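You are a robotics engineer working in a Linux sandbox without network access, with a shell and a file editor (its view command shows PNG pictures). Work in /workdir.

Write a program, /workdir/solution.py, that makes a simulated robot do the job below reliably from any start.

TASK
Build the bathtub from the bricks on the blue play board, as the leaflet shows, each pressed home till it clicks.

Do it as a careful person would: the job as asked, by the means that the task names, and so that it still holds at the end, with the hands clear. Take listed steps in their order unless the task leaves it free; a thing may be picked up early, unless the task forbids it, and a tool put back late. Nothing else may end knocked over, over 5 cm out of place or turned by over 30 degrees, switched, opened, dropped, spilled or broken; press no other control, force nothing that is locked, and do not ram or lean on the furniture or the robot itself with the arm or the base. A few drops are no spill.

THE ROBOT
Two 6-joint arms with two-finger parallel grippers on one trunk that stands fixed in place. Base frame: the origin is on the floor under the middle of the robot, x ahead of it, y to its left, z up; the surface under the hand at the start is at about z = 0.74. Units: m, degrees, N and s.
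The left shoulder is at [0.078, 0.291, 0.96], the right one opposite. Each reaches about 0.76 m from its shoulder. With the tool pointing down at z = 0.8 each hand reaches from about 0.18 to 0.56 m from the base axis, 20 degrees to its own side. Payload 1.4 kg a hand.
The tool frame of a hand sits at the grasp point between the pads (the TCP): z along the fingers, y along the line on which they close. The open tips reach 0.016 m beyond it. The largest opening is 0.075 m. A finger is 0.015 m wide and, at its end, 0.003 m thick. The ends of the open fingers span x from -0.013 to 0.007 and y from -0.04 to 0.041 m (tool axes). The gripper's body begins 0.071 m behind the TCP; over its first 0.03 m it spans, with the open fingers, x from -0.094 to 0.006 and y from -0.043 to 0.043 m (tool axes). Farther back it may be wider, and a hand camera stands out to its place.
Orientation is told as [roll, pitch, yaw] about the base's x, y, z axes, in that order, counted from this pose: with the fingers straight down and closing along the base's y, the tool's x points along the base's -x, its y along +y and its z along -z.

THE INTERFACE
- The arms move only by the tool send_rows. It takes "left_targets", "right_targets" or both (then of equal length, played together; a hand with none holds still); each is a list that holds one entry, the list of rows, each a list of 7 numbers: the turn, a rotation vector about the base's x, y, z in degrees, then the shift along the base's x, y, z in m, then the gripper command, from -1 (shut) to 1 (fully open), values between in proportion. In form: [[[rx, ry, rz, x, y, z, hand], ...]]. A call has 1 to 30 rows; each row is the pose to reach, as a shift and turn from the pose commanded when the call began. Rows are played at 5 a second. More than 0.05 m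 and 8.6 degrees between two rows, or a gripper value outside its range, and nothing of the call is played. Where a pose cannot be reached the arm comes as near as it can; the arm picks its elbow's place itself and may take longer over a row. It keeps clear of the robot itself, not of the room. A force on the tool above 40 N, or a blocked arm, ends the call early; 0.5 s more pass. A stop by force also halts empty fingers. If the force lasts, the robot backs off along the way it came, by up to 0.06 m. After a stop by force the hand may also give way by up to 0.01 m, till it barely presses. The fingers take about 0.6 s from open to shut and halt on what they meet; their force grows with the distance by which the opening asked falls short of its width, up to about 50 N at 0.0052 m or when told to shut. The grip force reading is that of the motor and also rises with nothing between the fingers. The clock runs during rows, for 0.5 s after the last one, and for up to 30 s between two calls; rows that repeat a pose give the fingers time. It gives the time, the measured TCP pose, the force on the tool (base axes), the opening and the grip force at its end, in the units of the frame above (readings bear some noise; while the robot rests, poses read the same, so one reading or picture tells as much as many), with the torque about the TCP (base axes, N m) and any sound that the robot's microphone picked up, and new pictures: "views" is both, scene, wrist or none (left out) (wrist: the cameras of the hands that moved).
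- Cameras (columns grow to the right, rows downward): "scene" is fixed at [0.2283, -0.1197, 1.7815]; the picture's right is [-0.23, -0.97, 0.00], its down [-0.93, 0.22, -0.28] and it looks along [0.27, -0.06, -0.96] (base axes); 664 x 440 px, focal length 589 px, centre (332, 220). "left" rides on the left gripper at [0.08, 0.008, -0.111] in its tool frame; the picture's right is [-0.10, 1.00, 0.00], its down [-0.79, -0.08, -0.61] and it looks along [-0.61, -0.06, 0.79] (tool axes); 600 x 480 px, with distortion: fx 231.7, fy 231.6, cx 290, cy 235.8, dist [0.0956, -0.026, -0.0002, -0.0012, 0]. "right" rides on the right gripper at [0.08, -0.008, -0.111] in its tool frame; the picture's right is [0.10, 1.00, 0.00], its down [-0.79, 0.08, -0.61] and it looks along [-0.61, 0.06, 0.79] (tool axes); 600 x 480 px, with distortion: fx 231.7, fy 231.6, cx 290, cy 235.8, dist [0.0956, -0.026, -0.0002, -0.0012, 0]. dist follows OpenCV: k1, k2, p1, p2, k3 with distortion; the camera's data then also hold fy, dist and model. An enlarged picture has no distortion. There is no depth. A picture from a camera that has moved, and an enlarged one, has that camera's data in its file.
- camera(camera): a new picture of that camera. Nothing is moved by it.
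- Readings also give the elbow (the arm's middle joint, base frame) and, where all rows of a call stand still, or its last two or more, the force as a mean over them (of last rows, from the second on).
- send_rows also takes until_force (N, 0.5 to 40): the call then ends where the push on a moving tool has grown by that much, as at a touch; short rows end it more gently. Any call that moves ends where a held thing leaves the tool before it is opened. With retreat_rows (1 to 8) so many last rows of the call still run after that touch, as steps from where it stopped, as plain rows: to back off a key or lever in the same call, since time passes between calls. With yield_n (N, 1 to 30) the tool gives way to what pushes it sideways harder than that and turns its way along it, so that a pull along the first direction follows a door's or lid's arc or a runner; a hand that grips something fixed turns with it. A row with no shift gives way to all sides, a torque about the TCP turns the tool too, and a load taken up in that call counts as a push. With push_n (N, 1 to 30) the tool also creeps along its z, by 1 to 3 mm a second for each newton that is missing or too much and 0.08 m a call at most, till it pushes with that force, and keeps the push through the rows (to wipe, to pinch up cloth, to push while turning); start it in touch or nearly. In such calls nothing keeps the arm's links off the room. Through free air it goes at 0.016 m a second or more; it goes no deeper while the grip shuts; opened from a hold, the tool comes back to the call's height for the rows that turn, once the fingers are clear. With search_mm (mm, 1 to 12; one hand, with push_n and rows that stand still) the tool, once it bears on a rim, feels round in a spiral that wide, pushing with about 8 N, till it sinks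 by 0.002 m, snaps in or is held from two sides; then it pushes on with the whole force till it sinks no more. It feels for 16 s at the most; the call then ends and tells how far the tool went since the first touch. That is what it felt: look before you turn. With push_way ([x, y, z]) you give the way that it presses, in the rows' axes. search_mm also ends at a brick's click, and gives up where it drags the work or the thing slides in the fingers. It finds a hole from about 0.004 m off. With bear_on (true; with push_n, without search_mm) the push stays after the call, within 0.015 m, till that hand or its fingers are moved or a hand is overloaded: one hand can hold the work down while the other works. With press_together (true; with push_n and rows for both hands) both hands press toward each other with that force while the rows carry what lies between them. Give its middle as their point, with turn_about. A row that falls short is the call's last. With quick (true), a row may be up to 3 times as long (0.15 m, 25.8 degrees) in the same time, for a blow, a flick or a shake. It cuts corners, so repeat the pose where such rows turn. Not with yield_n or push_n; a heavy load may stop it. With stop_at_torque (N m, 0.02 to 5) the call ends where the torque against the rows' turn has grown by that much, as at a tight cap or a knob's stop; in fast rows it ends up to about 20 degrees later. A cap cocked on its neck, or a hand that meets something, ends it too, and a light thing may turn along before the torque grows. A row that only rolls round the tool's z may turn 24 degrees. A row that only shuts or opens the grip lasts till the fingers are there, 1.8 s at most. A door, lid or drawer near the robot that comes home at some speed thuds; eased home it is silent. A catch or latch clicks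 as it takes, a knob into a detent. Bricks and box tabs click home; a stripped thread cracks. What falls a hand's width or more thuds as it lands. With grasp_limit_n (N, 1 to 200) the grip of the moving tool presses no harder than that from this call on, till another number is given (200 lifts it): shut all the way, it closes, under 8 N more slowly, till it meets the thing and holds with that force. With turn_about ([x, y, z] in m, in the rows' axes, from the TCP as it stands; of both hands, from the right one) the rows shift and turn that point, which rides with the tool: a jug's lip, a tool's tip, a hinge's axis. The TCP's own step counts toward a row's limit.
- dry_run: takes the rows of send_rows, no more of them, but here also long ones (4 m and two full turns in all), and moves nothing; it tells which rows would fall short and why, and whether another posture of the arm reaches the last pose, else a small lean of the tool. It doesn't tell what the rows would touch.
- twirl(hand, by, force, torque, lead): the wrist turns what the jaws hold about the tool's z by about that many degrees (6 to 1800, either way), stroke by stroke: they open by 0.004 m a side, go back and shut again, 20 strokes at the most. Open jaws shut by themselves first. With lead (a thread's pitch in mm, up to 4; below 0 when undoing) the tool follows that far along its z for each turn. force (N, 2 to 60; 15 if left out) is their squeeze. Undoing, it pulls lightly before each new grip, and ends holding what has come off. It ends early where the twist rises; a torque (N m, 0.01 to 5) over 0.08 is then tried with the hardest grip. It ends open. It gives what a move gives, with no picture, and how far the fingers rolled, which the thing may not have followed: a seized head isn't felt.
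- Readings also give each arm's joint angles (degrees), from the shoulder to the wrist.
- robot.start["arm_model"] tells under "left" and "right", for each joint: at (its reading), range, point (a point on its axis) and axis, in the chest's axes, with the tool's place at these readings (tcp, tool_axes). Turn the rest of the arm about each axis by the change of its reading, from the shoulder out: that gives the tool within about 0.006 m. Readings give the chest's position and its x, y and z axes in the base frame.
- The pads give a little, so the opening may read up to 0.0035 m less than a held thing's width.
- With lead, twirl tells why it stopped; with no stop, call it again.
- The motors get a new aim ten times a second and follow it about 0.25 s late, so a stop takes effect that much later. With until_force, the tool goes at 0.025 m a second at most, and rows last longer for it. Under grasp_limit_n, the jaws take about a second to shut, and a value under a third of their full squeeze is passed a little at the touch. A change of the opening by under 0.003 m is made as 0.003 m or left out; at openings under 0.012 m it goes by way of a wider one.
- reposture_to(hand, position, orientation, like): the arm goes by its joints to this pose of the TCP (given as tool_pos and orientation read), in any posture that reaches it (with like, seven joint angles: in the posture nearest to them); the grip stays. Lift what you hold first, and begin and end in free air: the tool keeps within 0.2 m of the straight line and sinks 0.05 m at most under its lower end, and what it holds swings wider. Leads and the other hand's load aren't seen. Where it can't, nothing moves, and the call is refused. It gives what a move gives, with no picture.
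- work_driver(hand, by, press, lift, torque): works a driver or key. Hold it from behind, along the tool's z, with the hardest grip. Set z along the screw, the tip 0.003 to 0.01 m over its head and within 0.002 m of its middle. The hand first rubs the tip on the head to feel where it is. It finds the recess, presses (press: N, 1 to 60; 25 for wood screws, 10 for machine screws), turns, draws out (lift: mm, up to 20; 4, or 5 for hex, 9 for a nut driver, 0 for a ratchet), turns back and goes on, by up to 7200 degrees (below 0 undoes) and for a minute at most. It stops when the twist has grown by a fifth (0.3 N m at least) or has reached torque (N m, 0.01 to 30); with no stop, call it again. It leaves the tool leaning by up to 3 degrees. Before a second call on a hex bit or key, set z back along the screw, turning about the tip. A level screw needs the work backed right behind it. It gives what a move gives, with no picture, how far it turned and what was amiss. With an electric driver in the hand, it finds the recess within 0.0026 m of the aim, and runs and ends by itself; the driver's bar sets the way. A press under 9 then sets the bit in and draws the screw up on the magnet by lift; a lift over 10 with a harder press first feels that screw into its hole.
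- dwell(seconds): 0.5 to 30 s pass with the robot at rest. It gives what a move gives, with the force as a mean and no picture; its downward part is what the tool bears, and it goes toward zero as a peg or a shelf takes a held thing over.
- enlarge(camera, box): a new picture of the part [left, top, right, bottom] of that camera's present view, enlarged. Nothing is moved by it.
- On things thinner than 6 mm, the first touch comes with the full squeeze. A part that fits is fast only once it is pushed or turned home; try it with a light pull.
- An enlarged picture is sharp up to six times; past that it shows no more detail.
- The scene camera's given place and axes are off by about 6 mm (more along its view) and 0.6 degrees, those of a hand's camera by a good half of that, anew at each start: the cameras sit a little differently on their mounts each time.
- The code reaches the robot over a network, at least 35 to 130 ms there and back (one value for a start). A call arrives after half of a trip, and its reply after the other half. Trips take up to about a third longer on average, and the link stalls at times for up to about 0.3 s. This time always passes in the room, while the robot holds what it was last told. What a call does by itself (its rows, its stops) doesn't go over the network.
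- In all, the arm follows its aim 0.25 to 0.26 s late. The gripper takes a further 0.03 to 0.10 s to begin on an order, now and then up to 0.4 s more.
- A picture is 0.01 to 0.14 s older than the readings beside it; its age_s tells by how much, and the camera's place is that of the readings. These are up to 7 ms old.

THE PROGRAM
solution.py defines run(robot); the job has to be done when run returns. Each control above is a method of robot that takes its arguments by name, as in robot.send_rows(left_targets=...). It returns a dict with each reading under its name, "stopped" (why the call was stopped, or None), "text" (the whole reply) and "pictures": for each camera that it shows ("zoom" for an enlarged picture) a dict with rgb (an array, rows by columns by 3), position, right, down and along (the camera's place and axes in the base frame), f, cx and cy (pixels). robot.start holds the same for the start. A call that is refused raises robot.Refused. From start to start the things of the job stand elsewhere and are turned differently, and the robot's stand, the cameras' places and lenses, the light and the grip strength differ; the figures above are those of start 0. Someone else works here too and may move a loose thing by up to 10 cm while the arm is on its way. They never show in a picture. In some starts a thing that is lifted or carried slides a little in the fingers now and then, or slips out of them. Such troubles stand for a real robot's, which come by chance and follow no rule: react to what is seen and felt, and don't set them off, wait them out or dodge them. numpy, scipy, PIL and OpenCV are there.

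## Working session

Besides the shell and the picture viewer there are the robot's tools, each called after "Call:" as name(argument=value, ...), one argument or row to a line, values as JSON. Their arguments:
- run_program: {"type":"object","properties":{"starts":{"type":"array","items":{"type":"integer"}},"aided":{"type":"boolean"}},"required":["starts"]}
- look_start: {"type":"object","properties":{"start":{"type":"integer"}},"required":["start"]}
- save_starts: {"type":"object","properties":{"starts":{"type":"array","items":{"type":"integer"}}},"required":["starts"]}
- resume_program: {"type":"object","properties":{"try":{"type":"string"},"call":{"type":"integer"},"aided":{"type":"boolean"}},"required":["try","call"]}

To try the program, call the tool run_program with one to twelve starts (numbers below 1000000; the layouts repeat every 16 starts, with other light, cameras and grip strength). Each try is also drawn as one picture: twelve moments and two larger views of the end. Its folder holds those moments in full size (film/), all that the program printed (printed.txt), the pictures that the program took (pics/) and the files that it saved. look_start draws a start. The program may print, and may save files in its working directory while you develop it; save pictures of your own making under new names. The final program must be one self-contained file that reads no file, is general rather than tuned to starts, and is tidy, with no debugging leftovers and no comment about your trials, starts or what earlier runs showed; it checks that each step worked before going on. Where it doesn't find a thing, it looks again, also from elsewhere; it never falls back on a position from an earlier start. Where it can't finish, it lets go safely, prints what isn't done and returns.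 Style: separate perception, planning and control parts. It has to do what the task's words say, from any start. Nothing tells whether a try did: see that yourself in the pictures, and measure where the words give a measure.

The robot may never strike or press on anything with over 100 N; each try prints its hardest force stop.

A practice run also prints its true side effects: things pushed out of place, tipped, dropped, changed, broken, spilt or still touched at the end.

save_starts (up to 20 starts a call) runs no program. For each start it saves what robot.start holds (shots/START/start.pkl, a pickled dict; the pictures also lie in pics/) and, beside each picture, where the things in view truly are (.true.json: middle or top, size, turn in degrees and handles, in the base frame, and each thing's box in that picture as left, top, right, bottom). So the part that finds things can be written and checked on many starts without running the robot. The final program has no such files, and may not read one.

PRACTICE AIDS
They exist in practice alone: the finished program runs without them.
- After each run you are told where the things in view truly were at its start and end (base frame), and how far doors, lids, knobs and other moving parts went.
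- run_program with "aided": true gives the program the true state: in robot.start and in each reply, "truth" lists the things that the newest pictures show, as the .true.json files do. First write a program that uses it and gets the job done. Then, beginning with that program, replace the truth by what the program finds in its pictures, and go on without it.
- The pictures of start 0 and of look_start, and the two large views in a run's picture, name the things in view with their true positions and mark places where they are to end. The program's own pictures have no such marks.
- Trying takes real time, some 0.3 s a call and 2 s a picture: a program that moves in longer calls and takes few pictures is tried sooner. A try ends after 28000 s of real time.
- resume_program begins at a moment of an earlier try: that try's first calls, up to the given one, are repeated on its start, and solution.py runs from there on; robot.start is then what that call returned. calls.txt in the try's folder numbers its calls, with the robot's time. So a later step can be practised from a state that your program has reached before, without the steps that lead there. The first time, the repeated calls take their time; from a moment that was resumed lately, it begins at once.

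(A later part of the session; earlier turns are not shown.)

```bash
cd /workdir/dev; cat g6_build.py
```

```text
# =============================================================================
# Control: the job
# =============================================================================

SURVEY_ROUNDS = ((0, 385), (12, 385), (6, 375), (-8, 300))
PRESSING = (29, 38)
MOVES_PER_BRICK = 16


class Defeat(Exception):
    """The job cannot be finished."""


@dataclass
class Held:
    """A part in the fingers; hold is the tool's pose in the part's frame."""

    part: Part
    grasp: Grasp
    hold: np.ndarray


class Handler:
    """Looks at the table with the cameras of both hands, picks parts up and sets them down."""

    def __init__(self, robot):
        self.right, self.left = self.arms = Arm(robot, "right"), Arm(robot, "left")
        self.scene, self.rounds = Scene(), cycle(SURVEY_ROUNDS)
        self.active, self.held = None, None

    @property
    def held_place(self):
        return self.active.pose @ inverse(self.held.hold)

    @property
    def grip_is_empty(self):
        return self.active.width < self.held.grasp.width - 5

    def check_grip(self):
        if self.held is not None and self.grip_is_empty:
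            raise Setback(f"the {self.held.part.kind} slipped out")

    def travel(self, arm, goal, opening=None):
        """Move one arm to a pose over all parts, after the other arm has made room."""
        if self.active is not arm:
            self.active = self.left if arm is self.right else self.right
            self.travel(self.active, resting(self.active))
            self.active = arm
        scene, load = self.scene, []
        if self.held is not None:
            scene = scene.without(self.held.part)
            load = [apply(inverse(self.held.hold), self.held.part.model.edges[::8, :3])]
        arm.anchor()
        arm.follow(route(arm, scene, goal, max(arm.opening, opening or 0, arm.width), load), opening)
        self.check_grip()

    def view_from(self, arm, tool):
        """A top view and the upright parts in it. Since they stand level, they also tell the arm's error."""
        self.travel(arm, tool)
        if not arm.calibrated:
            arm.calibrate()
        if arm.opening > 6:
            arm.rest(6, rows=3)
        view, board = arm.top_view(), self.scene.board
        found = find_upright(view, self.scene.built)
        change = levelling([(part.place, in_room_axes(fit.information, view.camera),
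                             BOARD if board is None else board.ground(part.middle)) for part, fit in found.items()],
                           arm.pose[:3, 3], (5, 3, 3))
        arm.correct(change @ arm.pose)
        view.camera = change @ view.camera
        for part in found:
            part.place = change @ part.place
        keep(view, found)
        return view, list(found)

    def survey(self, near=None):
        """Look the table over till all bricks are known, first around a point if one is given."""
        scene, views = self.scene, []
        for part in scene.parts:
            part.fresh = False
        stations = lookouts(self.arms, *next(self.rounds))
        if near is not None:
            stations.sort(key=lambda station: norm(station[1][:2, 3] - near[:2]))
            stations.insert(0, lookout_over(self.arms, near))
        for count, station in enumerate(stations + lookouts(self.arms, *next(self.rounds)), 1):
            views.append(self.view_from(*station))
            if scene.board is None and count >= len(stations):
                scene.board = find_board([board_rim(*view) for view in views])
            if scene.board is not None:
                scene.take_in(views)
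                views = []
                log('survey', 'missing', [str(k) for k in scene.missing])
                if not scene.missing:
                    return

    def screens(self, part):
        """The things that may hide some of a part, as (model, pose)."""
        carried = self.held.part if self.held is not None else None
        return [(other.model, self.held_place if other is carried else other.place)
                for other in self.scene.without(part).parts
                if other is carried or norm(other.middle - part.middle) < 130 and not other.lost]

    def sight(self, part, reach, region=None):
        """Find a part near its known place, mend that place and the arm's error by it, and give the picture."""
        arm = self.active
        for reach in (reach, 30):
            picture = arm.picture(part.corners if region is None else region, reach + 5)
            found = find_near(picture, part, reach, self.screens(part))
            if found is not None:
                break
        else:
            part.lost = True
            raise Setback(f"the {part.kind} is not where it was")
        up = found.place[:3, :3] @ up_axis(part.place)
        part.level &= angle_between(up, Z) < 5 or self.held is not None
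        if part.level:
            pivot = shift(*arm.pose[:3, 3])
            change = pivot @ pose(turn_onto(up, Z)) @ inverse(pivot)
            change = shift(0, 0, part.middle[2] - apply(change, found.middle)[2]) @ change
            arm.correct(change @ arm.pose)
            found.place, picture.camera = change @ found.place, change @ picture.camera
        log('  sight moved', found.middle - part.middle, 'yaw %.1f' % difference(found.place, part.place)[5], 'E', arm.error)
        self.scene.relocate(part, found.place)
        return picture

    def sight_held(self, picture, reach):
        """Measure how the held part sits in the fingers; False if it is not seen there."""
        arm, held, tub = self.active, self.held, self.scene.tub
        others = [(tub.model, tub.place)] if tub not in (None, held.part) else []
        hold = first(find_in_fingers(picture, arm.tool_in_camera, arm.width, held.part.model, held.hold, span, others)
                     for span in (reach, 12))
        if hold is not None:
            held.hold = hold
        return hold is not None

    def pick(self, arm, part, grasp):
        """Take a part; False if it turns out to lie so that the grasp does not suit it."""
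        log('PICK', part.kind, arm.side, 'at', part.middle, 'tilt %.0f' % part.tilt, 'studs' * grasp.by_studs, 'tool z', (part.place @ grasp.hold)[:3, 2], 't', arm.reply['time'])
        self.travel(arm, backed_off(part.place @ grasp.hold, 40), grasp.opening)
        close = neighbours(self.scene, part, grasp)
        picture = self.sight(part, 24, np.vstack([other.corners for other in (part, *close)]))
        for other in close:
            found = find_near(picture, other, 14, self.screens(other), least_edges=60)
            if found is not None:
                log('  neighbour moved', found.middle - other.middle)
                other.place = settled(found, self.scene.board, picture.camera[:3, 3]) if other.level else found.place
        opening = widest_opening(arm, self.scene, part, grasp)
        if opening is None:
            log('UNSUITED', arm.margin(part.place @ grasp.hold))
            return False
        tool = part.place @ grasp.hold
        arm.glide(backed_off(tool, 34), backed_off(tool, 9 if grasp.by_studs else 22), opening=opening)
        self.sight(part, 6)
        error = self.straddle(part, grasp)
        if error is None:
            log('UNSTRADDLED')
            arm.glide(backed_off(arm.pose, 40), free=False)
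            return False
        arm.rest(0, rows=3)
        log('  shut w %.1f of %.1f' % (arm.width, grasp.width), 'from %.0f' % opening)
        if not -5 < arm.width - grasp.width < 2.5:
            arm.rest(opening, rows=3)
            raise Setback(f"the fingers did not close on the {part.kind}")
        self.held = Held(part, grasp, grasp.shut @ shift(*error * [1, 0, 1]))
        lifted = shift(0, 0, 14) @ arm.pose
        arm.glide(lifted, backed_off(lifted, 12), pace=13)
        return True

    def straddle(self, part, grasp):
        """Bring the open fingers around a part; the tool's remaining error, or None if it stays too large."""
        arm, allowed = self.active, np.array([1.8, 1.5 if grasp.by_studs else 3.5, 1.4])
        arm.glide(shift(0, 0, -2.5 * grasp.lands) @ part.place @ grasp.hold, pace=6, free=False)
        for _ in range(7):
            self.sight(part, 6)
            error = apply(inverse(part.place @ grasp.hold), arm.pose[:3, 3])
            log('  at', error)
            if (np.abs(error) < allowed).all():
                return error
            miss = difference(arm.pose, part.place @ grasp.hold)
            arm.trim(arm.pose[:3, 3], 0.7 * np.r_[miss[:3], 0], False, grasp.lands)
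            allowed += [0.2, 0.15, 0.2]
        return None

    def set_down(self, place):
        """Set the held part down, and see that it stands there."""
        arm, held, part = self.active, self.held, self.held.part
        self.travel(arm, shift(0, 0, 22) @ place @ held.hold)
        self.sight_held(arm.picture(apply(self.held_place, part.model.corners), 12), 8)
        arm.lower(place @ held.hold)
        log('DOWN', part.kind, difference(self.held_place, place), 't', arm.reply['time'])
        part.place = self.held_place
        part.place = settled(part, self.scene.board, part.middle + 1000 * Z)
        part.level, part.view, self.held = True, None, None
        arm.rest(held.grasp.opening, rows=3)
        arm.glide(backed_off(arm.pose, 12), backed_off(arm.pose, 40), free=False)
        self.sight(part, 14)

    def empty_hand(self):
        """Set down what the hand still holds, and draw it back from the parts."""
        arm, held = self.active, self.held
        if held is not None:
            arm.rest(0)
            if not self.grip_is_empty:
                arm.glide(shift(0, 0, 25) @ arm.pose, free=False)
                spots = parking_spots(self.right, self.scene.board, arm.pose[:3, 3]) * (held.part.kind != BASE)
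                place = plan_set_down(arm, self.scene, held.part, held.grasp, spots)
                return self.set_down(held.part.place if place is None else place)
            held.part.lost, self.held = True, None
        if arm.pose[2, 3] < BOARD + 140:
            arm.glide(backed_off(arm.pose, 35), free=False)


class Builder(Handler):
    """Works through the leaflet with the right arm."""

    def __init__(self, robot):
        super().__init__(robot)
        self.planner, self.setbacks = Planner(self.arms, self.scene), (Setback, robot.Refused)

    def over_seat(self, step, height, shy=0.0):
        """The tool's pose with the held brick over its place, shy of the bricks beside it."""
        away = -shy * sum((direction for direction, _ in walls(step)), np.zeros(3))
        return self.scene.tub.place @ shift(*away + height * Z) @ step.place @ self.held.hold

    def gauge(self, step, reach):
        """Where the held brick is from its place, seen in one picture of both."""
        tub = self.scene.tub
        self.check_grip()
        x, y = np.maximum(step.kind.half[:2] + 2, 38)
        around = apply(tub.place @ step.place, list(product((-x, x), (-y, y), (0, 20))))
        picture = self.sight(tub, reach, np.vstack([around, apply(self.held_place, self.held.part.model.corners)]))
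        if not self.sight_held(picture, min(reach, 8)) and reach > 8:
            raise Setback(f"the {step.kind} does not sit in the fingers as it should")
        reading = Reading(step, tub.place, self.held_place, picture.camera[:3, 3])
        log(' gauge', reading.error, 'h %.2f x %.2f lean %.2f' % (reading.centred_height, reading.across, reading.lean), 'level', reading.level, 't', self.right.reply['time'])
        return reading

    def set_brick(self, step):
        """Bring the held brick onto its studs, press it home and let go."""
        arm, held, scene = self.right, self.held, self.scene
        log('SET', step.kind)
        self.travel(arm, self.over_seat(step, max(scene.tub.model.high[2] - step.place[2, 3], 0) + 12, 2))
        self.gauge(step, 20)
        arm.clicks = 0
        for _ in range(6):
            if finger_room(step, held.hold, held.grasp) < 0.3 or angle_between(held.hold[:3, 2], -Z) > 7:
                raise Setback(f"the {step.kind} has slid in the fingers")
            self.approach(step)
            if self.seat(step):
                self.release()
                scene.add_brick()
                log('DONE', scene.built, 'clicks', arm.clicks, 't', arm.reply['time'], 'call', arm.robot.calls, 'rt %.0f' % (time.time() - T0))
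                return
            log('ANEW')
        raise Setback(f"the {step.kind} would not go onto its studs")

    def approach(self, step):
        """Lower the held brick onto its place in stages. If the tub hangs on it already, set that down."""
        arm = self.right
        wall = max([STUD_HEIGHT] + [height for _, height in walls(step)])
        for height in (wall + 6, STUD_HEIGHT + 6) if wall > 10 else (wall + 5,):
            arm.glide(self.over_seat(step, height, 2 if wall > 10 else 0.6), free=False)
            if height > wall:
                arm.anchor()
            if self.gauge(step, 5).on_studs() and height > 20:
                return arm.lower(arm.pose, 35)
        arm.glide(self.over_seat(step, -1, 0.3), pace=5, free=False)

    def seat(self, step):
        """Hop the held brick about till the studs enter it, and press it home; False if it needs a new approach."""
        arm, last, action, presses, stuck = self.right, None, None, 0, 0
        for _ in range(26):
            reading = self.gauge(step, 4)
            if action == "hop":
                presses, stuck = (presses, stuck + 1) if reading.is_like(last) else (0, 0)
            if reading.is_home((2.3 if presses > 2 else 1.5) if arm.clicks else 0.8 * (presses > 2)):
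                return True
            on_studs = reading.on_studs(0.2 * min(stuck, 3))
            if arm.clicks and presses < 4 or on_studs and (action != "press" or reading.height < 3.85):
                action, presses = "press", presses + 1
                self.press(step, reading, presses)
            elif reading.astray and not on_studs:
                return False
            elif reading.level is None and (action != "lower" or reading.height < last.height - 1):
                action = "lower"
                arm.glide(self.over_seat(step, -1), pace=5, free=False)
            else:
                feeling = np.r_[0.45 * turn(137 * presses * Z)[0, :2], 0, 0] * (presses > 1)
                again = action == "hop" and reading.level == last.level
                action, arm.clicks = "hop", 0
                log('   hop', reading.miss + feeling, 'lift %.2f' % arm.lift, arm.slack[:, 3:].ravel())
                arm.trim(reading.place[:3, 3], reading.miss + feeling, again, True)
            last = reading
        return False

    def press(self, step, reading, count):
        """Press the held brick for the so-manieth time: harder from the second, with a new grip from the fourth."""
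        arm = self.right
        if count > 10:
            self.release()
            raise Defeat(f"the {step.kind} is on its studs but does not click home")
        if count > 3 and count % 2 == 0:
            log('REGRIP')
            arm.rest(release_opening(self.held.grasp), rows=3)
            arm.rest(0, rows=3)
        arm.press(reading.middle, PRESSING[count > 1], -reading.error[3:])

    def release(self):
        """Let go of the held brick at its place on the tub."""
        arm, held, self.held = self.right, self.held, None
        self.scene.loose.remove(held.part)
        arm.rest(release_opening(held.grasp), rows=3)
        arm.glide(shift(0, 0, 26) @ arm.pose, pace=9, free=False)

    def advance(self):
        """Make the next move that the job needs."""
        scene, planner, step = self.scene, self.planner, LEAFLET[self.scene.built]
        for kind in (BASE, step.kind):
            if not scene.known(kind):
                raise Setback(f"the {kind} is not in sight")
        move = planner.next_move()
        if move is None:
            planner.failures.clear()
            raise Setback(f"no grasp leads on toward setting the {step.kind}")
        move.part.place = move.start
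        planner.failures[move.arm, move.grasp] += 1
        if not self.pick(move.arm, move.part, move.grasp):
            return
        if move.goal is None:
            self.set_brick(step)
        else:
            self.set_down(move.goal)
        if move.part is scene.tub:
            scene.tub.place, planner.has_moved_base = facing_right(scene.tub.place, scene.built), True
        planner.failures.clear()

    def recover(self):
        """Empty the hand, and look again: first around the place where the hand is."""
        near = None
        if self.scene.board is not None:
            near = self.active.pose[:3, 3]
            self.empty_hand()
        self.survey(near)

    def build(self):
        """Set all bricks, with a new look at the table after each setback."""
        moves, in_doubt = 0, True
        while self.scene.built < len(LEAFLET):
            built = self.scene.built
            try:
                if in_doubt:
                    self.recover()
                    in_doubt = False
                log('== call', self.right.robot.calls, 'cpu %.0f rt %.0f' % (time.process_time(), time.time() - T0), freeze(self))
                self.advance()
            except self.setbacks as setback:
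                print(f"Looking again, because {setback}.")
                log('SETBACK call', self.right.robot.calls)
                in_doubt = True
            moves = moves + 1 if self.scene.built == built else 0
            if moves >= MOVES_PER_BRICK:
                raise Defeat(f"the {LEAFLET[built].kind} could not be set")

    def withdraw(self):
        """Empty the hand and take it away from the table."""
        for action in [self.empty_hand] * (self.held is not None) + [lambda: self.travel(self.right, resting(self.right))]:
            try:
                action()
            except self.setbacks as setback:
                print(f"While drawing back, {setback}.")


def run(robot):
    robot = rec(robot)
    builder = Builder(robot)
    try:
        builder.build()
    except Defeat as defeat:
        print(f"Giving up, because {defeat}.")
    builder.withdraw()
    left = [f"{step.kind} (step {step.number})" for step in LEAFLET[builder.scene.built:]]
    print("Not set: " + ", ".join(left) if left else "The bathtub is built; every brick is pressed home.")
    log(dump(builder))
```

```bash
cd /workdir/dev; cat g0_geom.py g0b_bricks.py g1_vision.py
```

```text
from collections import Counter
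from copy import copy
from dataclasses import dataclass, field, replace
from functools import cache
from itertools import chain, cycle, product

import cv2
import numpy as np
from scipy.spatial.transform import Rotation

cv2.setNumThreads(1)

# =============================================================================
# Geometry (millimetres and degrees; a pose is a 4 x 4 matrix)
# =============================================================================

X, Y, Z = np.eye(3)


def pose(rotation=None, position=(0, 0, 0)):
    result = np.eye(4)
    if rotation is not None:
        result[:3, :3] = rotation
    result[:3, 3] = position
    return result


def shift(x=0.0, y=0.0, z=0.0):
    return pose(None, (x, y, z))


def turn(vector):
    """Rotation matrix of a rotation vector in degrees."""
    return cv2.Rodrigues(np.radians(np.asarray(vector, float)))[0]


def turn_of(rotation):
    return Rotation.from_matrix(rotation).as_rotvec(degrees=True)


def spin(axis, angle):
    return pose(turn(axis * angle))


def inverse(p):
    return pose(p[:3, :3].T, -p[:3, :3].T @ p[:3, 3])


def apply(p, points):
    return np.asarray(points, float) @ p[:3, :3].T + p[:3, 3]


def unit(v):
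    return v / (np.linalg.norm(v, axis=-1, keepdims=True) + 1e-12)


def norm(v):
    return float(np.linalg.norm(v))


def wrap(angle, period=360.0):
    return (angle + period / 2) % period - period / 2


def heading(v):
    return float(np.degrees(np.arctan2(v[1], v[0])))


def angle_between(a, b):
    return float(np.degrees(np.arccos(np.clip(unit(a) @ unit(b), -1, 1))))


def turn_onto(a, b):
    """The smallest rotation that takes direction a to direction b."""
    return turn(unit(np.cross(a, b)) * angle_between(a, b))


def difference(a, b):
    """Shift and turn (in the outer frame) that lead from pose b to pose a."""
    return np.r_[a[:3, 3] - b[:3, 3], turn_of(a[:3, :3] @ b[:3, :3].T)]


def nudged(p, step):
    return pose(turn(step[3:]) @ p[:3, :3], p[:3, 3] + step[:3])


def blend(a, b, share):
    return nudged(a, share * difference(b, a))


def first(options):
    """The first option that is not None."""
    return next((option for option in options if option is not None), None)


# =============================================================================
# The bricks and the leaflet
# =============================================================================

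PITCH, BRICK, PLATE = 16.0, 19.2, 6.4
STUD_HEIGHT, STUD_RADIUS, HOLE_RADIUS, PLAY = 4.15, 4.63, 2.9, 0.3
TABLE, BOARD = 740.0, 747.0
COLOURS = {"green": (10, 65, 22), "yellow": (170, 115, 10), "white": (190, 190, 190), "blue": (10, 40, 115),
           "pink": (170, 85, 115), "brown": (60, 35, 25), "purple": (55, 25, 100), "grey": (85, 85, 85),
           "red": (130, 15, 20)}


@dataclass(frozen=True)
class Kind:
    """A sort of brick. Its frame lies in the middle of its underside, with x along its length."""

    colour: str
    studs_x: int
    studs_y: int
    height: float
    round: bool = False

    def __str__(self):
        shape = "round brick" if self.round else "plate" if self.height == PLATE else "brick"
        return f"{self.colour} {self.studs_y}x{self.studs_x} {shape}"

    @property
    def half(self):
        return np.array([self.studs_x * PITCH / 2 - PLAY, self.studs_y * PITCH / 2 - PLAY, self.height / 2])

    @property
    def studs(self):
        return np.array([[(i - (self.studs_x - 1) / 2) * PITCH, (j - (self.studs_y - 1) / 2) * PITCH, 0]
                         for i in range(self.studs_x) for j in range(self.studs_y)])

    @property
    def corners(self):
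        return np.array(list(product((-1, 1), (-1, 1), (0, 2)))) * self.half

    @property
    def symmetry(self):
        """The smallest turn about its upright that leaves it looking the same."""
        return 180 if self.studs_x != self.studs_y else 90 if self.studs_x > 1 else 1


BASE = Kind("green", 10, 6, PLATE)
FOOT = Kind("yellow", 4, 2, BRICK)
FLOOR = Kind("white", 8, 2, PLATE)
WATER = Kind("blue", 3, 2, PLATE)
SIDE = Kind("white", 6, 1, BRICK)
END = Kind("white", 4, 1, BRICK)
BATHER = Kind("pink", 2, 2, BRICK, True)
TRAY = Kind("brown", 4, 1, PLATE)
SOAP = Kind("purple", 2, 1, BRICK)
PIPE = Kind("grey", 2, 1, BRICK)
HOT = Kind("red", 1, 1, BRICK, True)
COLD = Kind("blue", 1, 1, BRICK, True)
SPOUT = Kind("grey", 2, 2, BRICK)


@dataclass(frozen=True)
class Step:
    """A brick's place on the base: the column and row of its middle, and its height in plates."""

    number: int
    kind: Kind
    column: float
    row: float
    level: int
    crosswise: bool = False

    @property
    def place(self):
        return pose(turn(90 * self.crosswise * Z),
                    ((self.column - 4.5) * PITCH, (self.row - 2.5) * PITCH, self.level * PLATE))


LEAFLET = [
    Step(2, FOOT, 2.5, 2.5, 1, True), Step(2, FOOT, 6.5, 2.5, 1, True),
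    Step(3, FLOOR, 4.5, 1.5, 4), Step(3, FLOOR, 4.5, 3.5, 4),
    Step(4, WATER, 3, 2.5, 5), Step(4, WATER, 6, 2.5, 5),
    Step(5, SIDE, 4.5, 4, 5), Step(5, SIDE, 4.5, 1, 5),
    Step(6, END, 1, 2.5, 5, True), Step(6, END, 8, 2.5, 5, True),
    Step(7, BATHER, 3.5, 2.5, 6), Step(7, TRAY, 6, 2.5, 8, True),
    Step(8, SOAP, 6, 2.5, 9, True), Step(8, PIPE, 8, 2.5, 8, True),
    Step(9, COLD, 8, 4, 8), Step(9, HOT, 8, 1, 8),
    Step(10, PIPE, 8, 2.5, 11, True),
    Step(11, SPOUT, 7.5, 2.5, 14),
]
KINDS = [BASE, *dict.fromkeys(step.kind for step in LEAFLET)]


def is_symmetric(built):
    """Whether the tub with so many bricks looks the same after a half turn."""
    return all(replace(step, column=9 - step.column, row=5 - step.row) in LEAFLET[:built] for step in LEAFLET[:built])


def facing_right(place, built):
    """Of two poses in which the tub looks the same, the one with the tap end toward the robot's right."""
    return place @ spin(Z, 180) if is_symmetric(built) and place[1, 0] > 0 else place


# =============================================================================
# Perception: fitting the edges of known shapes to pictures
# =============================================================================

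OUTLINE, STUD_RIM, HOLE_RIM, STUD_SIDE = range(4)
GAMMA = 2.2


class Model:
    """Edges and solids of one brick or of several that are stacked square to each other."""

    def __init__(self, members, spacing=2.0, rim_points=12):
        self.members = members
        boxes, cylinders, edges = [], [], []
        for index, (kind, place) in enumerate(members):
            centre = place[:3, 3]
            half = np.abs(place[:3, :3] @ kind.half)
            top = centre[2] + kind.height
            if kind.round:
                cylinders.append([*centre[:2], half[0], centre[2], top, index, OUTLINE])
                count = int(2 * np.pi * half[0] / spacing)
                edges += [self._circle(centre[:2], z, half[0], count, OUTLINE, index) for z in (centre[2], top)]
            else:
                low, high = centre - half * [1, 1, 0], centre + half * [1, 1, 2]
                boxes.append([low, high])
                edges += self._box_edges(low, high, spacing, index)
            for stud in apply(place, kind.studs):
                cylinders.append([*stud[:2], STUD_RADIUS, top, top + STUD_HEIGHT, index, STUD_SIDE])
                edges.append(self._circle(stud[:2], top + STUD_HEIGHT, STUD_RADIUS, rim_points, STUD_RIM, index))
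                edges.append(self._circle(stud[:2], top + STUD_HEIGHT, HOLE_RADIUS, rim_points, HOLE_RIM, index))
        self.boxes = np.array(boxes, np.float32).reshape(-1, 2, 3)
        cylinders = np.array(cylinders, np.float32)
        feet = np.c_[cylinders[:, :2], cylinders[:, 3] + 1]
        self.cylinders = cylinders[~self._in_boxes(feet)]
        edges = np.vstack(edges)
        self.edges = edges[~self._in_boxes(edges[:, :3])]
        self.low, self.high = self.edges[:, :3].min(0), self.edges[:, :3].max(0)
        self.centre = (self.low + self.high) / 2
        self.corners = np.array(list(product(*zip(self.low, self.high))))

    @staticmethod
    def _circle(centre, z, radius, count, label, index):
        a = (np.arange(count) + 0.5) * 2 * np.pi / count
        rows = np.zeros((count, 8))
        rows[:, 0], rows[:, 1], rows[:, 2] = centre[0] + radius * np.cos(a), centre[1] + radius * np.sin(a), z
        rows[:, 3], rows[:, 4], rows[:, 6], rows[:, 7] = -np.sin(a), np.cos(a), label, index
        return rows

    @staticmethod
    def _box_edges(low, high, spacing, index):
        result = []
        for axis in range(3):
            a, b = [i for i in range(3) if i != axis]
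            count = max(2, int((high[axis] - low[axis] - 2) / spacing))
            for u in (low[a], high[a]):
                for v in (low[b], high[b]):
                    rows = np.zeros((count, 8))
                    rows[:, axis] = np.linspace(low[axis] + 1.5, high[axis] - 1.5, count)
                    rows[:, a], rows[:, b], rows[:, 3 + axis], rows[:, 7] = u, v, 1, index
                    result.append(rows)
        return result

    def _in_boxes(self, points):
        p = points[:, None]
        return ((p > self.boxes[:, 0] + 0.3) & (p < self.boxes[:, 1] - 0.3)).all(2).any(1)

    def hides(self, points, eye, grow=-0.12):
        """Which points the model's solids hide from the eye (both in the model's frame)."""
        p = np.asarray(points, np.float32)
        d = unit(np.asarray(eye, np.float32) - p).astype(np.float32)
        d[np.abs(d) < 1e-6] = 1e-6
        hidden = np.zeros(len(p), bool)
        for low, high in self.boxes:
            t0, t1 = (low - grow - p) / d, (high + grow - p) / d
            leave = np.maximum(t0, t1).min(1)
            hidden |= (np.minimum(t0, t1).max(1) < leave) & (leave > 0)
        rest = np.flatnonzero(~hidden)
        p, d, c = p[rest, :, None], d[rest, :, None], self.cylinders.T
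        ox, oy = p[:, 0] - c[0], p[:, 1] - c[1]
        flat = d[:, 0] ** 2 + d[:, 1] ** 2
        room = (c[2] + grow) ** 2 * flat - (ox * d[:, 1] - oy * d[:, 0]) ** 2
        i, j = np.nonzero(room > 0)
        p, d, flat = p[i, :, 0], d[i, :, 0], flat[i, 0]
        middle, reach = -(ox[i, j] * d[:, 0] + oy[i, j] * d[:, 1]) / flat, np.sqrt(room[i, j]) / flat
        t0, t1 = (c[3, j] - grow - p[:, 2]) / d[:, 2], (c[4, j] + grow - p[:, 2]) / d[:, 2]
        leave = np.minimum(middle + reach, np.maximum(t0, t1))
        hit = (np.maximum(middle - reach, np.minimum(t0, t1)) < leave) & (leave > 0)
        hidden[rest[i[hit]]] = True
        return hidden

    def distance(self, points):
        """How far each point is from the model's solids (0 inside)."""
        p, c = np.asarray(points, np.float32)[:, None], self.cylinders
        outside = np.maximum(np.maximum(self.boxes[:, 0] - p, p - self.boxes[:, 1]), 0)
        aside = np.maximum(np.linalg.norm(p[..., :2] - c[:, :2], axis=2) - c[:, 2], 0)
        beyond = np.maximum(np.maximum(c[:, 3] - p[..., 2], p[..., 2] - c[:, 4]), 0)
        return np.c_[np.linalg.norm(outside, axis=2), np.hypot(aside, beyond)].min(1)

    def seen_from(self, eye):
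        """Rows of (point, tangent, label, member) for all edges that face the eye."""
        rows = [self.edges]
        for shares, group in (([0.5], STUD_SIDE), (np.linspace(0.1, 0.9, 8), OUTLINE)):
            c = self.cylinders[self.cylinders[:, 6] == group]
            to_eye = eye[:2] - c[:, :2]
            base = np.arctan2(to_eye[:, 1], to_eye[:, 0])
            spread = np.arccos(np.clip(c[:, 2] / np.linalg.norm(to_eye, axis=1), 0, 1))
            for a in (base + spread, base - spread):
                for share in shares:
                    side = np.zeros((len(c), 8))
                    side[:, 0], side[:, 1] = c[:, 0] + c[:, 2] * np.cos(a), c[:, 1] + c[:, 2] * np.sin(a)
                    side[:, 2], side[:, 5] = c[:, 3] + share * (c[:, 4] - c[:, 3]), 1
                    side[:, 6], side[:, 7] = group, c[:, 5]
                    rows.append(side)
        rows = np.vstack(rows)
        return rows[~self.hides(rows[:, :3], eye)]


class Picture:
    """An undistorted picture, the camera's pose in the room, and its edge strengths."""

    def __init__(self, rgb, f, centre, camera=None):
        self.rgb, self.f, self.centre, self.camera = np.ascontiguousarray(rgb), f, centre, camera
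        self.size = np.array(self.rgb.shape[1::-1])
        self.smooth = cv2.GaussianBlur(self.rgb.astype(np.float32), (0, 0), 0.8) + 14
        self.light = cv2.GaussianBlur((self.rgb.astype(np.float32) + 14) ** GAMMA, (0, 0), 0.8)
        self.blocked = np.zeros(self.rgb.shape[:2], np.uint8)
        self._responses = {}

    @classmethod
    def read(cls, data):
        axes = Rotation.from_matrix(np.array([data["right"], data["down"], data["along"]]).T).as_matrix()
        return cls(data["rgb"], data["f"], np.array([data["cx"], data["cy"]]) - 0.5,
                   pose(axes, 1000 * np.asarray(data["position"])))

    def masked(self, blocked):
        """The same picture with other pixels left out."""
        other = copy(self)
        other.blocked, other._responses = blocked, {}
        return other

    def project(self, points):
        points = np.asarray(points, float)
        return self.f * points[..., :2] / np.maximum(points[..., 2:], 1.0) + self.centre

    def ray(self, pixels):
        flat = (np.asarray(pixels, float) - self.centre) / self.f
        return np.concatenate([flat, np.ones_like(flat[..., :1])], -1)

    def usable(self, pixels, margin=3):
        inside = ((pixels >= margin) & (pixels < self.size - margin)).all(-1)
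        at = np.clip(pixels.round().astype(int), 0, self.size - 1)
        return inside & (self.blocked[at[..., 1], at[..., 0]] == 0)

    def sample(self, image, pixels):
        return cv2.remap(image, pixels.astype(np.float32), None, cv2.INTER_LINEAR, borderMode=cv2.BORDER_REPLICATE)

    def responses(self, step):
        """For eight directions: how clearly an edge with that normal runs through each cell."""
        if step not in self._responses:
            small = np.log(cv2.GaussianBlur(self.smooth, (0, 0), max(0.3, 0.35 * step)))
            gx, gy = cv2.Sobel(small, cv2.CV_32F, 1, 0, scale=1 / 8), cv2.Sobel(small, cv2.CV_32F, 0, 1, scale=1 / 8)
            xx, yy, xy = [cv2.transform(v, np.ones((1, 3), np.float32) / 3) for v in (gx * gx, gy * gy, gx * gy)]
            scale = (self.blocked == 0) / (xx + yy + (0.02 / step ** 0.5) ** 2)
            fields = [cv2.resize((v * scale).astype(np.float32), None, fx=1 / step, fy=1 / step,
                                 interpolation=cv2.INTER_AREA) for v in (xx - yy, 2 * xy)]
            a = np.arange(8) * np.pi / 4
            self._responses[step] = np.array([fields[0] * np.float32(np.cos(t)) + fields[1] * np.float32(np.sin(t))
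                                              for t in a])
        return self._responses[step]


def project_edges(picture, rows, place):
    """Camera points, pixels and picture normals of edge rows of a model at this pose."""
    points = apply(place, rows[:, :3])
    pixels = picture.project(points)
    tangents = picture.project(points + 0.1 * rows[:, 3:6] @ place[:3, :3].T) - pixels
    return points, pixels, unit(tangents[:, ::-1] * [1, -1])


def visible_edges(picture, model, place, screens=()):
    """Edge rows of the model that show in the picture; screens are other (model, pose) pairs."""
    rows = model.seen_from(inverse(place)[:3, 3])
    points = apply(place, rows[:, :3])
    keep = picture.usable(picture.project(points)) & (points[:, 2] > 20)
    for other, other_place in screens:
        back = inverse(other_place)
        keep[keep] = ~other.hides(apply(back, points[keep]), back[:3, 3], grow=0.6)
    return rows[keep]


@dataclass
class Fit:
    place: np.ndarray
    rows: np.ndarray
    support: np.ndarray
    information: np.ndarray

    @property
    def score(self):
        return float(self.support.mean()) if len(self.support) >= 12 else 0.0

    @property
    def weakest(self):
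        """The score of the worst row or column of studs; it is low if the fit is a whole stud off."""
        scores = [self.score]
        for along in self.rows[:, :2].T if self.score else ():
            bands = ((along - along.min()) / PITCH).astype(int)
            scores += [self.support[bands == band].mean() for band in set(bands) if (bands == band).sum() >= 16]
        return min(scores)


def find_edges(picture, pixels, normals, reach):
    """Signed distance to the most likely edge along each normal, and that edge's contrast."""
    steps = np.arange(-reach - 2, reach + 3, dtype=np.float32)
    profile = picture.sample(picture.light, pixels[:, None] + steps[None, :, None] * normals[:, None])
    profile /= profile.mean(1, keepdims=True)
    slope = np.sqrt(((profile[:, 2:] - profile[:, :-2]) ** 2).mean(2)) / (2 * GAMMA)
    before, here, after = slope[:, :-2], slope[:, 1:-1], slope[:, 2:]
    merit = ((here >= before) & (here > after)) * np.sqrt(here) * np.exp(-0.7 * (steps[2:-2] / reach) ** 2)
    index = np.arange(len(pixels)), merit.argmax(1)
    a, b, c = before[index], here[index], after[index]
    offset = steps[2:-2][index[1]] + np.clip(0.5 * (a - c) / np.minimum(a - 2 * b + c, -1e-9), -0.5, 0.5)
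    return offset, b * (merit[index] > 0)


def adjust(sights, place, reach, prior):
    """One round of pulling edge rows onto the picture's edges; sights are (picture, rows) pairs."""
    matches = []
    for picture, rows in sights:
        _, pixels, normals = project_edges(picture, rows, place)
        offset, contrast = find_edges(picture, pixels, normals, reach)
        matches.append((picture, rows[:, :3], pixels + offset[:, None] * normals, normals, clarity(contrast)))
    for width in (0.8, 0.5, 0.35):
        information, pull = np.zeros((6, 6)), np.zeros(6)
        for picture, model_points, found, normals, trust in matches:
            points = apply(place, model_points)
            miss = ((found - picture.project(points)) * normals).sum(1)
            along = picture.f / points[:, 2:] * np.c_[normals, -(normals * points[:, :2]).sum(1) / points[:, 2]]
            jacobian = np.c_[along, np.radians(np.cross(points - place[:3, 3], along))]
            weight = trust / (1 + (miss / (width * reach)) ** 2) ** 2 / (0.5 + 0.25 * reach) ** 2
            information += jacobian.T @ (weight[:, None] * jacobian)
            pull += jacobian.T @ (weight * miss)
        matrix = information + 0.02 * np.eye(6)
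        if prior is not None:
            matrix, pull = matrix + prior[1], pull + prior[1] @ difference(prior[0], place)
        place = nudged(place, np.linalg.solve(matrix, pull))
    return place, information


def clarity(contrast):
    return contrast ** 2 / (contrast ** 2 + 0.012 ** 2)


def support_of(picture, rows, place):
    """For each edge row, from 0 to 1: whether the picture has an edge there."""
    if not len(rows):
        return np.zeros(0)
    _, pixels, normals = project_edges(picture, rows, place)
    offset, contrast = find_edges(picture, pixels, normals, 3)
    return clarity(contrast) * np.exp(-0.5 * (offset / 1.0) ** 2)


def belief(place, axes, shifts, turns):
    """A prior for refine: the pose with its spreads along and about the given axes (camera frame)."""
    information = np.zeros((6, 6))
    information[:3, :3] = axes @ np.diag(np.asarray(shifts, float) ** -2) @ axes.T
    information[3:, 3:] = axes @ np.diag(np.asarray(turns, float) ** -2) @ axes.T
    return place, information


def refine(picture, model, place, reaches=(6, 4, 3, 2), screens=(), prior=None):
    """Fit the model's pose (camera frame) to the picture's edges."""
    information, rows = np.zeros((6, 6)), None
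    for number, reach in enumerate(reaches):
        if number % 2 == 0:
            rows = visible_edges(picture, model, place, screens)
        if len(rows) < 12:
            return Fit(place, rows, np.zeros(len(rows)), information)
        place, information = adjust([(picture, rows)], place, reach, prior)
    return Fit(place, rows, support_of(picture, rows, place), information)


def slide(picture, rows, place, reach, step, weights=None):
    """Edge agreement for every shift of the projected edges within reach (pixels)."""
    cells = int(np.ceil(reach / step))
    maps = picture.responses(step)
    _, pixels, normals = project_edges(picture, rows, place)
    at = ((pixels + 0.5) / step - 0.5).round().astype(int)
    bins = np.round(np.arctan2(normals[:, 1], normals[:, 0]) / (np.pi / 8)).astype(int) % 8
    total = np.zeros((2 * cells + 1, 2 * cells + 1), np.float32)
    weights = np.ones(len(rows)) if weights is None else weights
    height, width = maps.shape[1:]
    for (x, y), b, w in zip(at.tolist(), bins.tolist(), weights.tolist()):
        x0, x1, y0, y1 = max(x - cells, 0), min(x + cells + 1, width), max(y - cells, 0), min(y + cells + 1, height)
        if x0 < x1 and y0 < y1:
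            total[y0 - y + cells:y1 - y + cells, x0 - x + cells:x1 - x + cells] += w * maps[b, y0:y1, x0:x1]
    return total / max(weights.sum(), 1e-9)


def peaks(table, count, step):
    """The best local maxima of a table from slide, as (value, shift in pixels)."""
    rows, columns = np.nonzero(table >= cv2.dilate(table, np.ones((5, 5), np.uint8)))
    order = np.argsort(-table[rows, columns])[:count]
    return [(float(table[rows[i], columns[i]]), step * (np.array([columns[i], rows[i]]) - len(table) // 2))
            for i in order]


def moved_in_view(picture, model, place, pixels):
    """The pose moved across the line of sight so that the model shows shifted by these pixels."""
    centre = apply(place, model.centre)
    return shift(*(np.asarray(pixels) * centre[2] / picture.f), 0) @ place


# A finger in the tool's frame; y counts outward from its pad.
TIP, WIDEST = 16.0, 75.0
FINGER_TIP_OUTER, FINGER_KINK, FINGER_ROOT = (6.6, 2.5, TIP), (5.9, 7.5, -10.8), (6.6, 29.6, -65.4)
FINGER_TIP_FRONT, FINGER_TIP_BACK, FINGER_BACK = (5.1, 0.0, 16.5), (-8.0, 0.0, 15.7), (-41.6, 1.4, -24.0)


def on_finger(points, opening, side):
    return (np.array(points, float) + [0, opening / 2, 0]) * [1, side, 1]


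def finger_edges(opening):
    rows = []
    for side in (-1, 1):
        for a, b, shares in ((FINGER_TIP_OUTER, FINGER_KINK, np.linspace(0.12, 0.9, 14)),
                             (FINGER_KINK, FINGER_ROOT, np.linspace(0.08, 0.7, 14)),
                             (FINGER_TIP_FRONT, FINGER_TIP_BACK, np.linspace(0.2, 0.8, 4 * (opening > 50))),
                             (FINGER_TIP_OUTER, FINGER_TIP_FRONT, np.linspace(0.3, 0.7, 3))):
            a, b = on_finger([a, b], opening, side)
            rows += [[*(a + share * (b - a)), *unit(b - a), OUTLINE, 0] for share in shares]
    return np.array(rows)


def locate_fingers(shots, guess):
    """The tool's pose in the hand camera's frame, from (picture, opening) pairs."""
    sights = []
    for picture, opening in shots:
        rows = finger_edges(opening)
        sights.append((picture, rows[picture.usable(picture.project(apply(guess, rows[:, :3])))]))
    prior, best = belief(guess, np.eye(3), (5, 5, 6), (0.25, 0.25, 0.25)), (0.0, guess)
    for depth in (-8, -4, 0, 4, 8):
        place = nudged(guess, np.r_[depth * unit(guess[:3, 3]), 0, 0, 0])
        table = sum(slide(picture, rows, place, 50, 2) for picture, rows in sights)
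        place = shift(*peaks(table, 1, 2)[0][1] * (place[2, 3] + 10) / sights[0][0].f, 0) @ place
        for reach in (6, 4, 3, 2, 2):
            place = adjust(sights, place, reach, prior)[0]
        score = np.concatenate([support_of(picture, rows, place) for picture, rows in sights]).mean()
        best = max(best, (score, place), key=lambda entry: entry[0])
    return best


def gripper_mask(picture, tool, opening, inner_faces=True):
    """The pixels that the gripper covers; a held brick lies in front of the inner faces."""
    tip = [FINGER_TIP_OUTER, FINGER_TIP_FRONT, FINGER_KINK, (6, 0, -10.8)]
    root = [FINGER_KINK, (6, 0, -10.8), FINGER_ROOT, (6.6, 2, -65.4)]
    if inner_faces:
        tip, root = tip + [FINGER_TIP_BACK, FINGER_BACK], root + [FINGER_BACK, (-80, 3, -62), (-80, 29, -62)]
    solids = [on_finger(part, opening, side) for part in (tip, root) for side in (-1, 1)]
    solids.append(np.array([(x, y, z) for x in (9, -94) for y in (-70, 70) for z in (-61, -75)], float))
    mask = np.zeros_like(picture.blocked)
    for solid in solids:
        corners = np.clip(picture.project(apply(tool, solid)), -2e4, 2e4).round().astype(np.int32)
        cv2.fillConvexPoly(mask, cv2.convexHull(corners), 1)
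    margin = int(3 + 0.4 * picture.f / 150)
    return cv2.dilate(mask, np.ones((2 * margin + 1, 2 * margin + 1), np.uint8))


def finger_back(z):
    """Where a finger's slanted back is along the tool's x."""
    return FINGER_TIP_BACK[0] - 0.84 * (TIP - z)


class Fingers:
    """Screens those edges of a held brick that lie under the pads or behind the fingers."""

    def __init__(self, picture, tool, opening):
        self.tool, self.opening = tool, opening
        self.picture = picture.masked(gripper_mask(picture, tool, opening, inner_faces=False))

    def hides(self, points, eye, grow):
        x, y, z = points.T
        pinched = (np.abs(np.abs(y) - self.opening / 2) < 1.5) & (z < TIP + 1) & (x > finger_back(z) - 1.5)
        return (x < 7.5) & (pinched | ~self.picture.usable(self.picture.project(apply(self.tool, points))))
```

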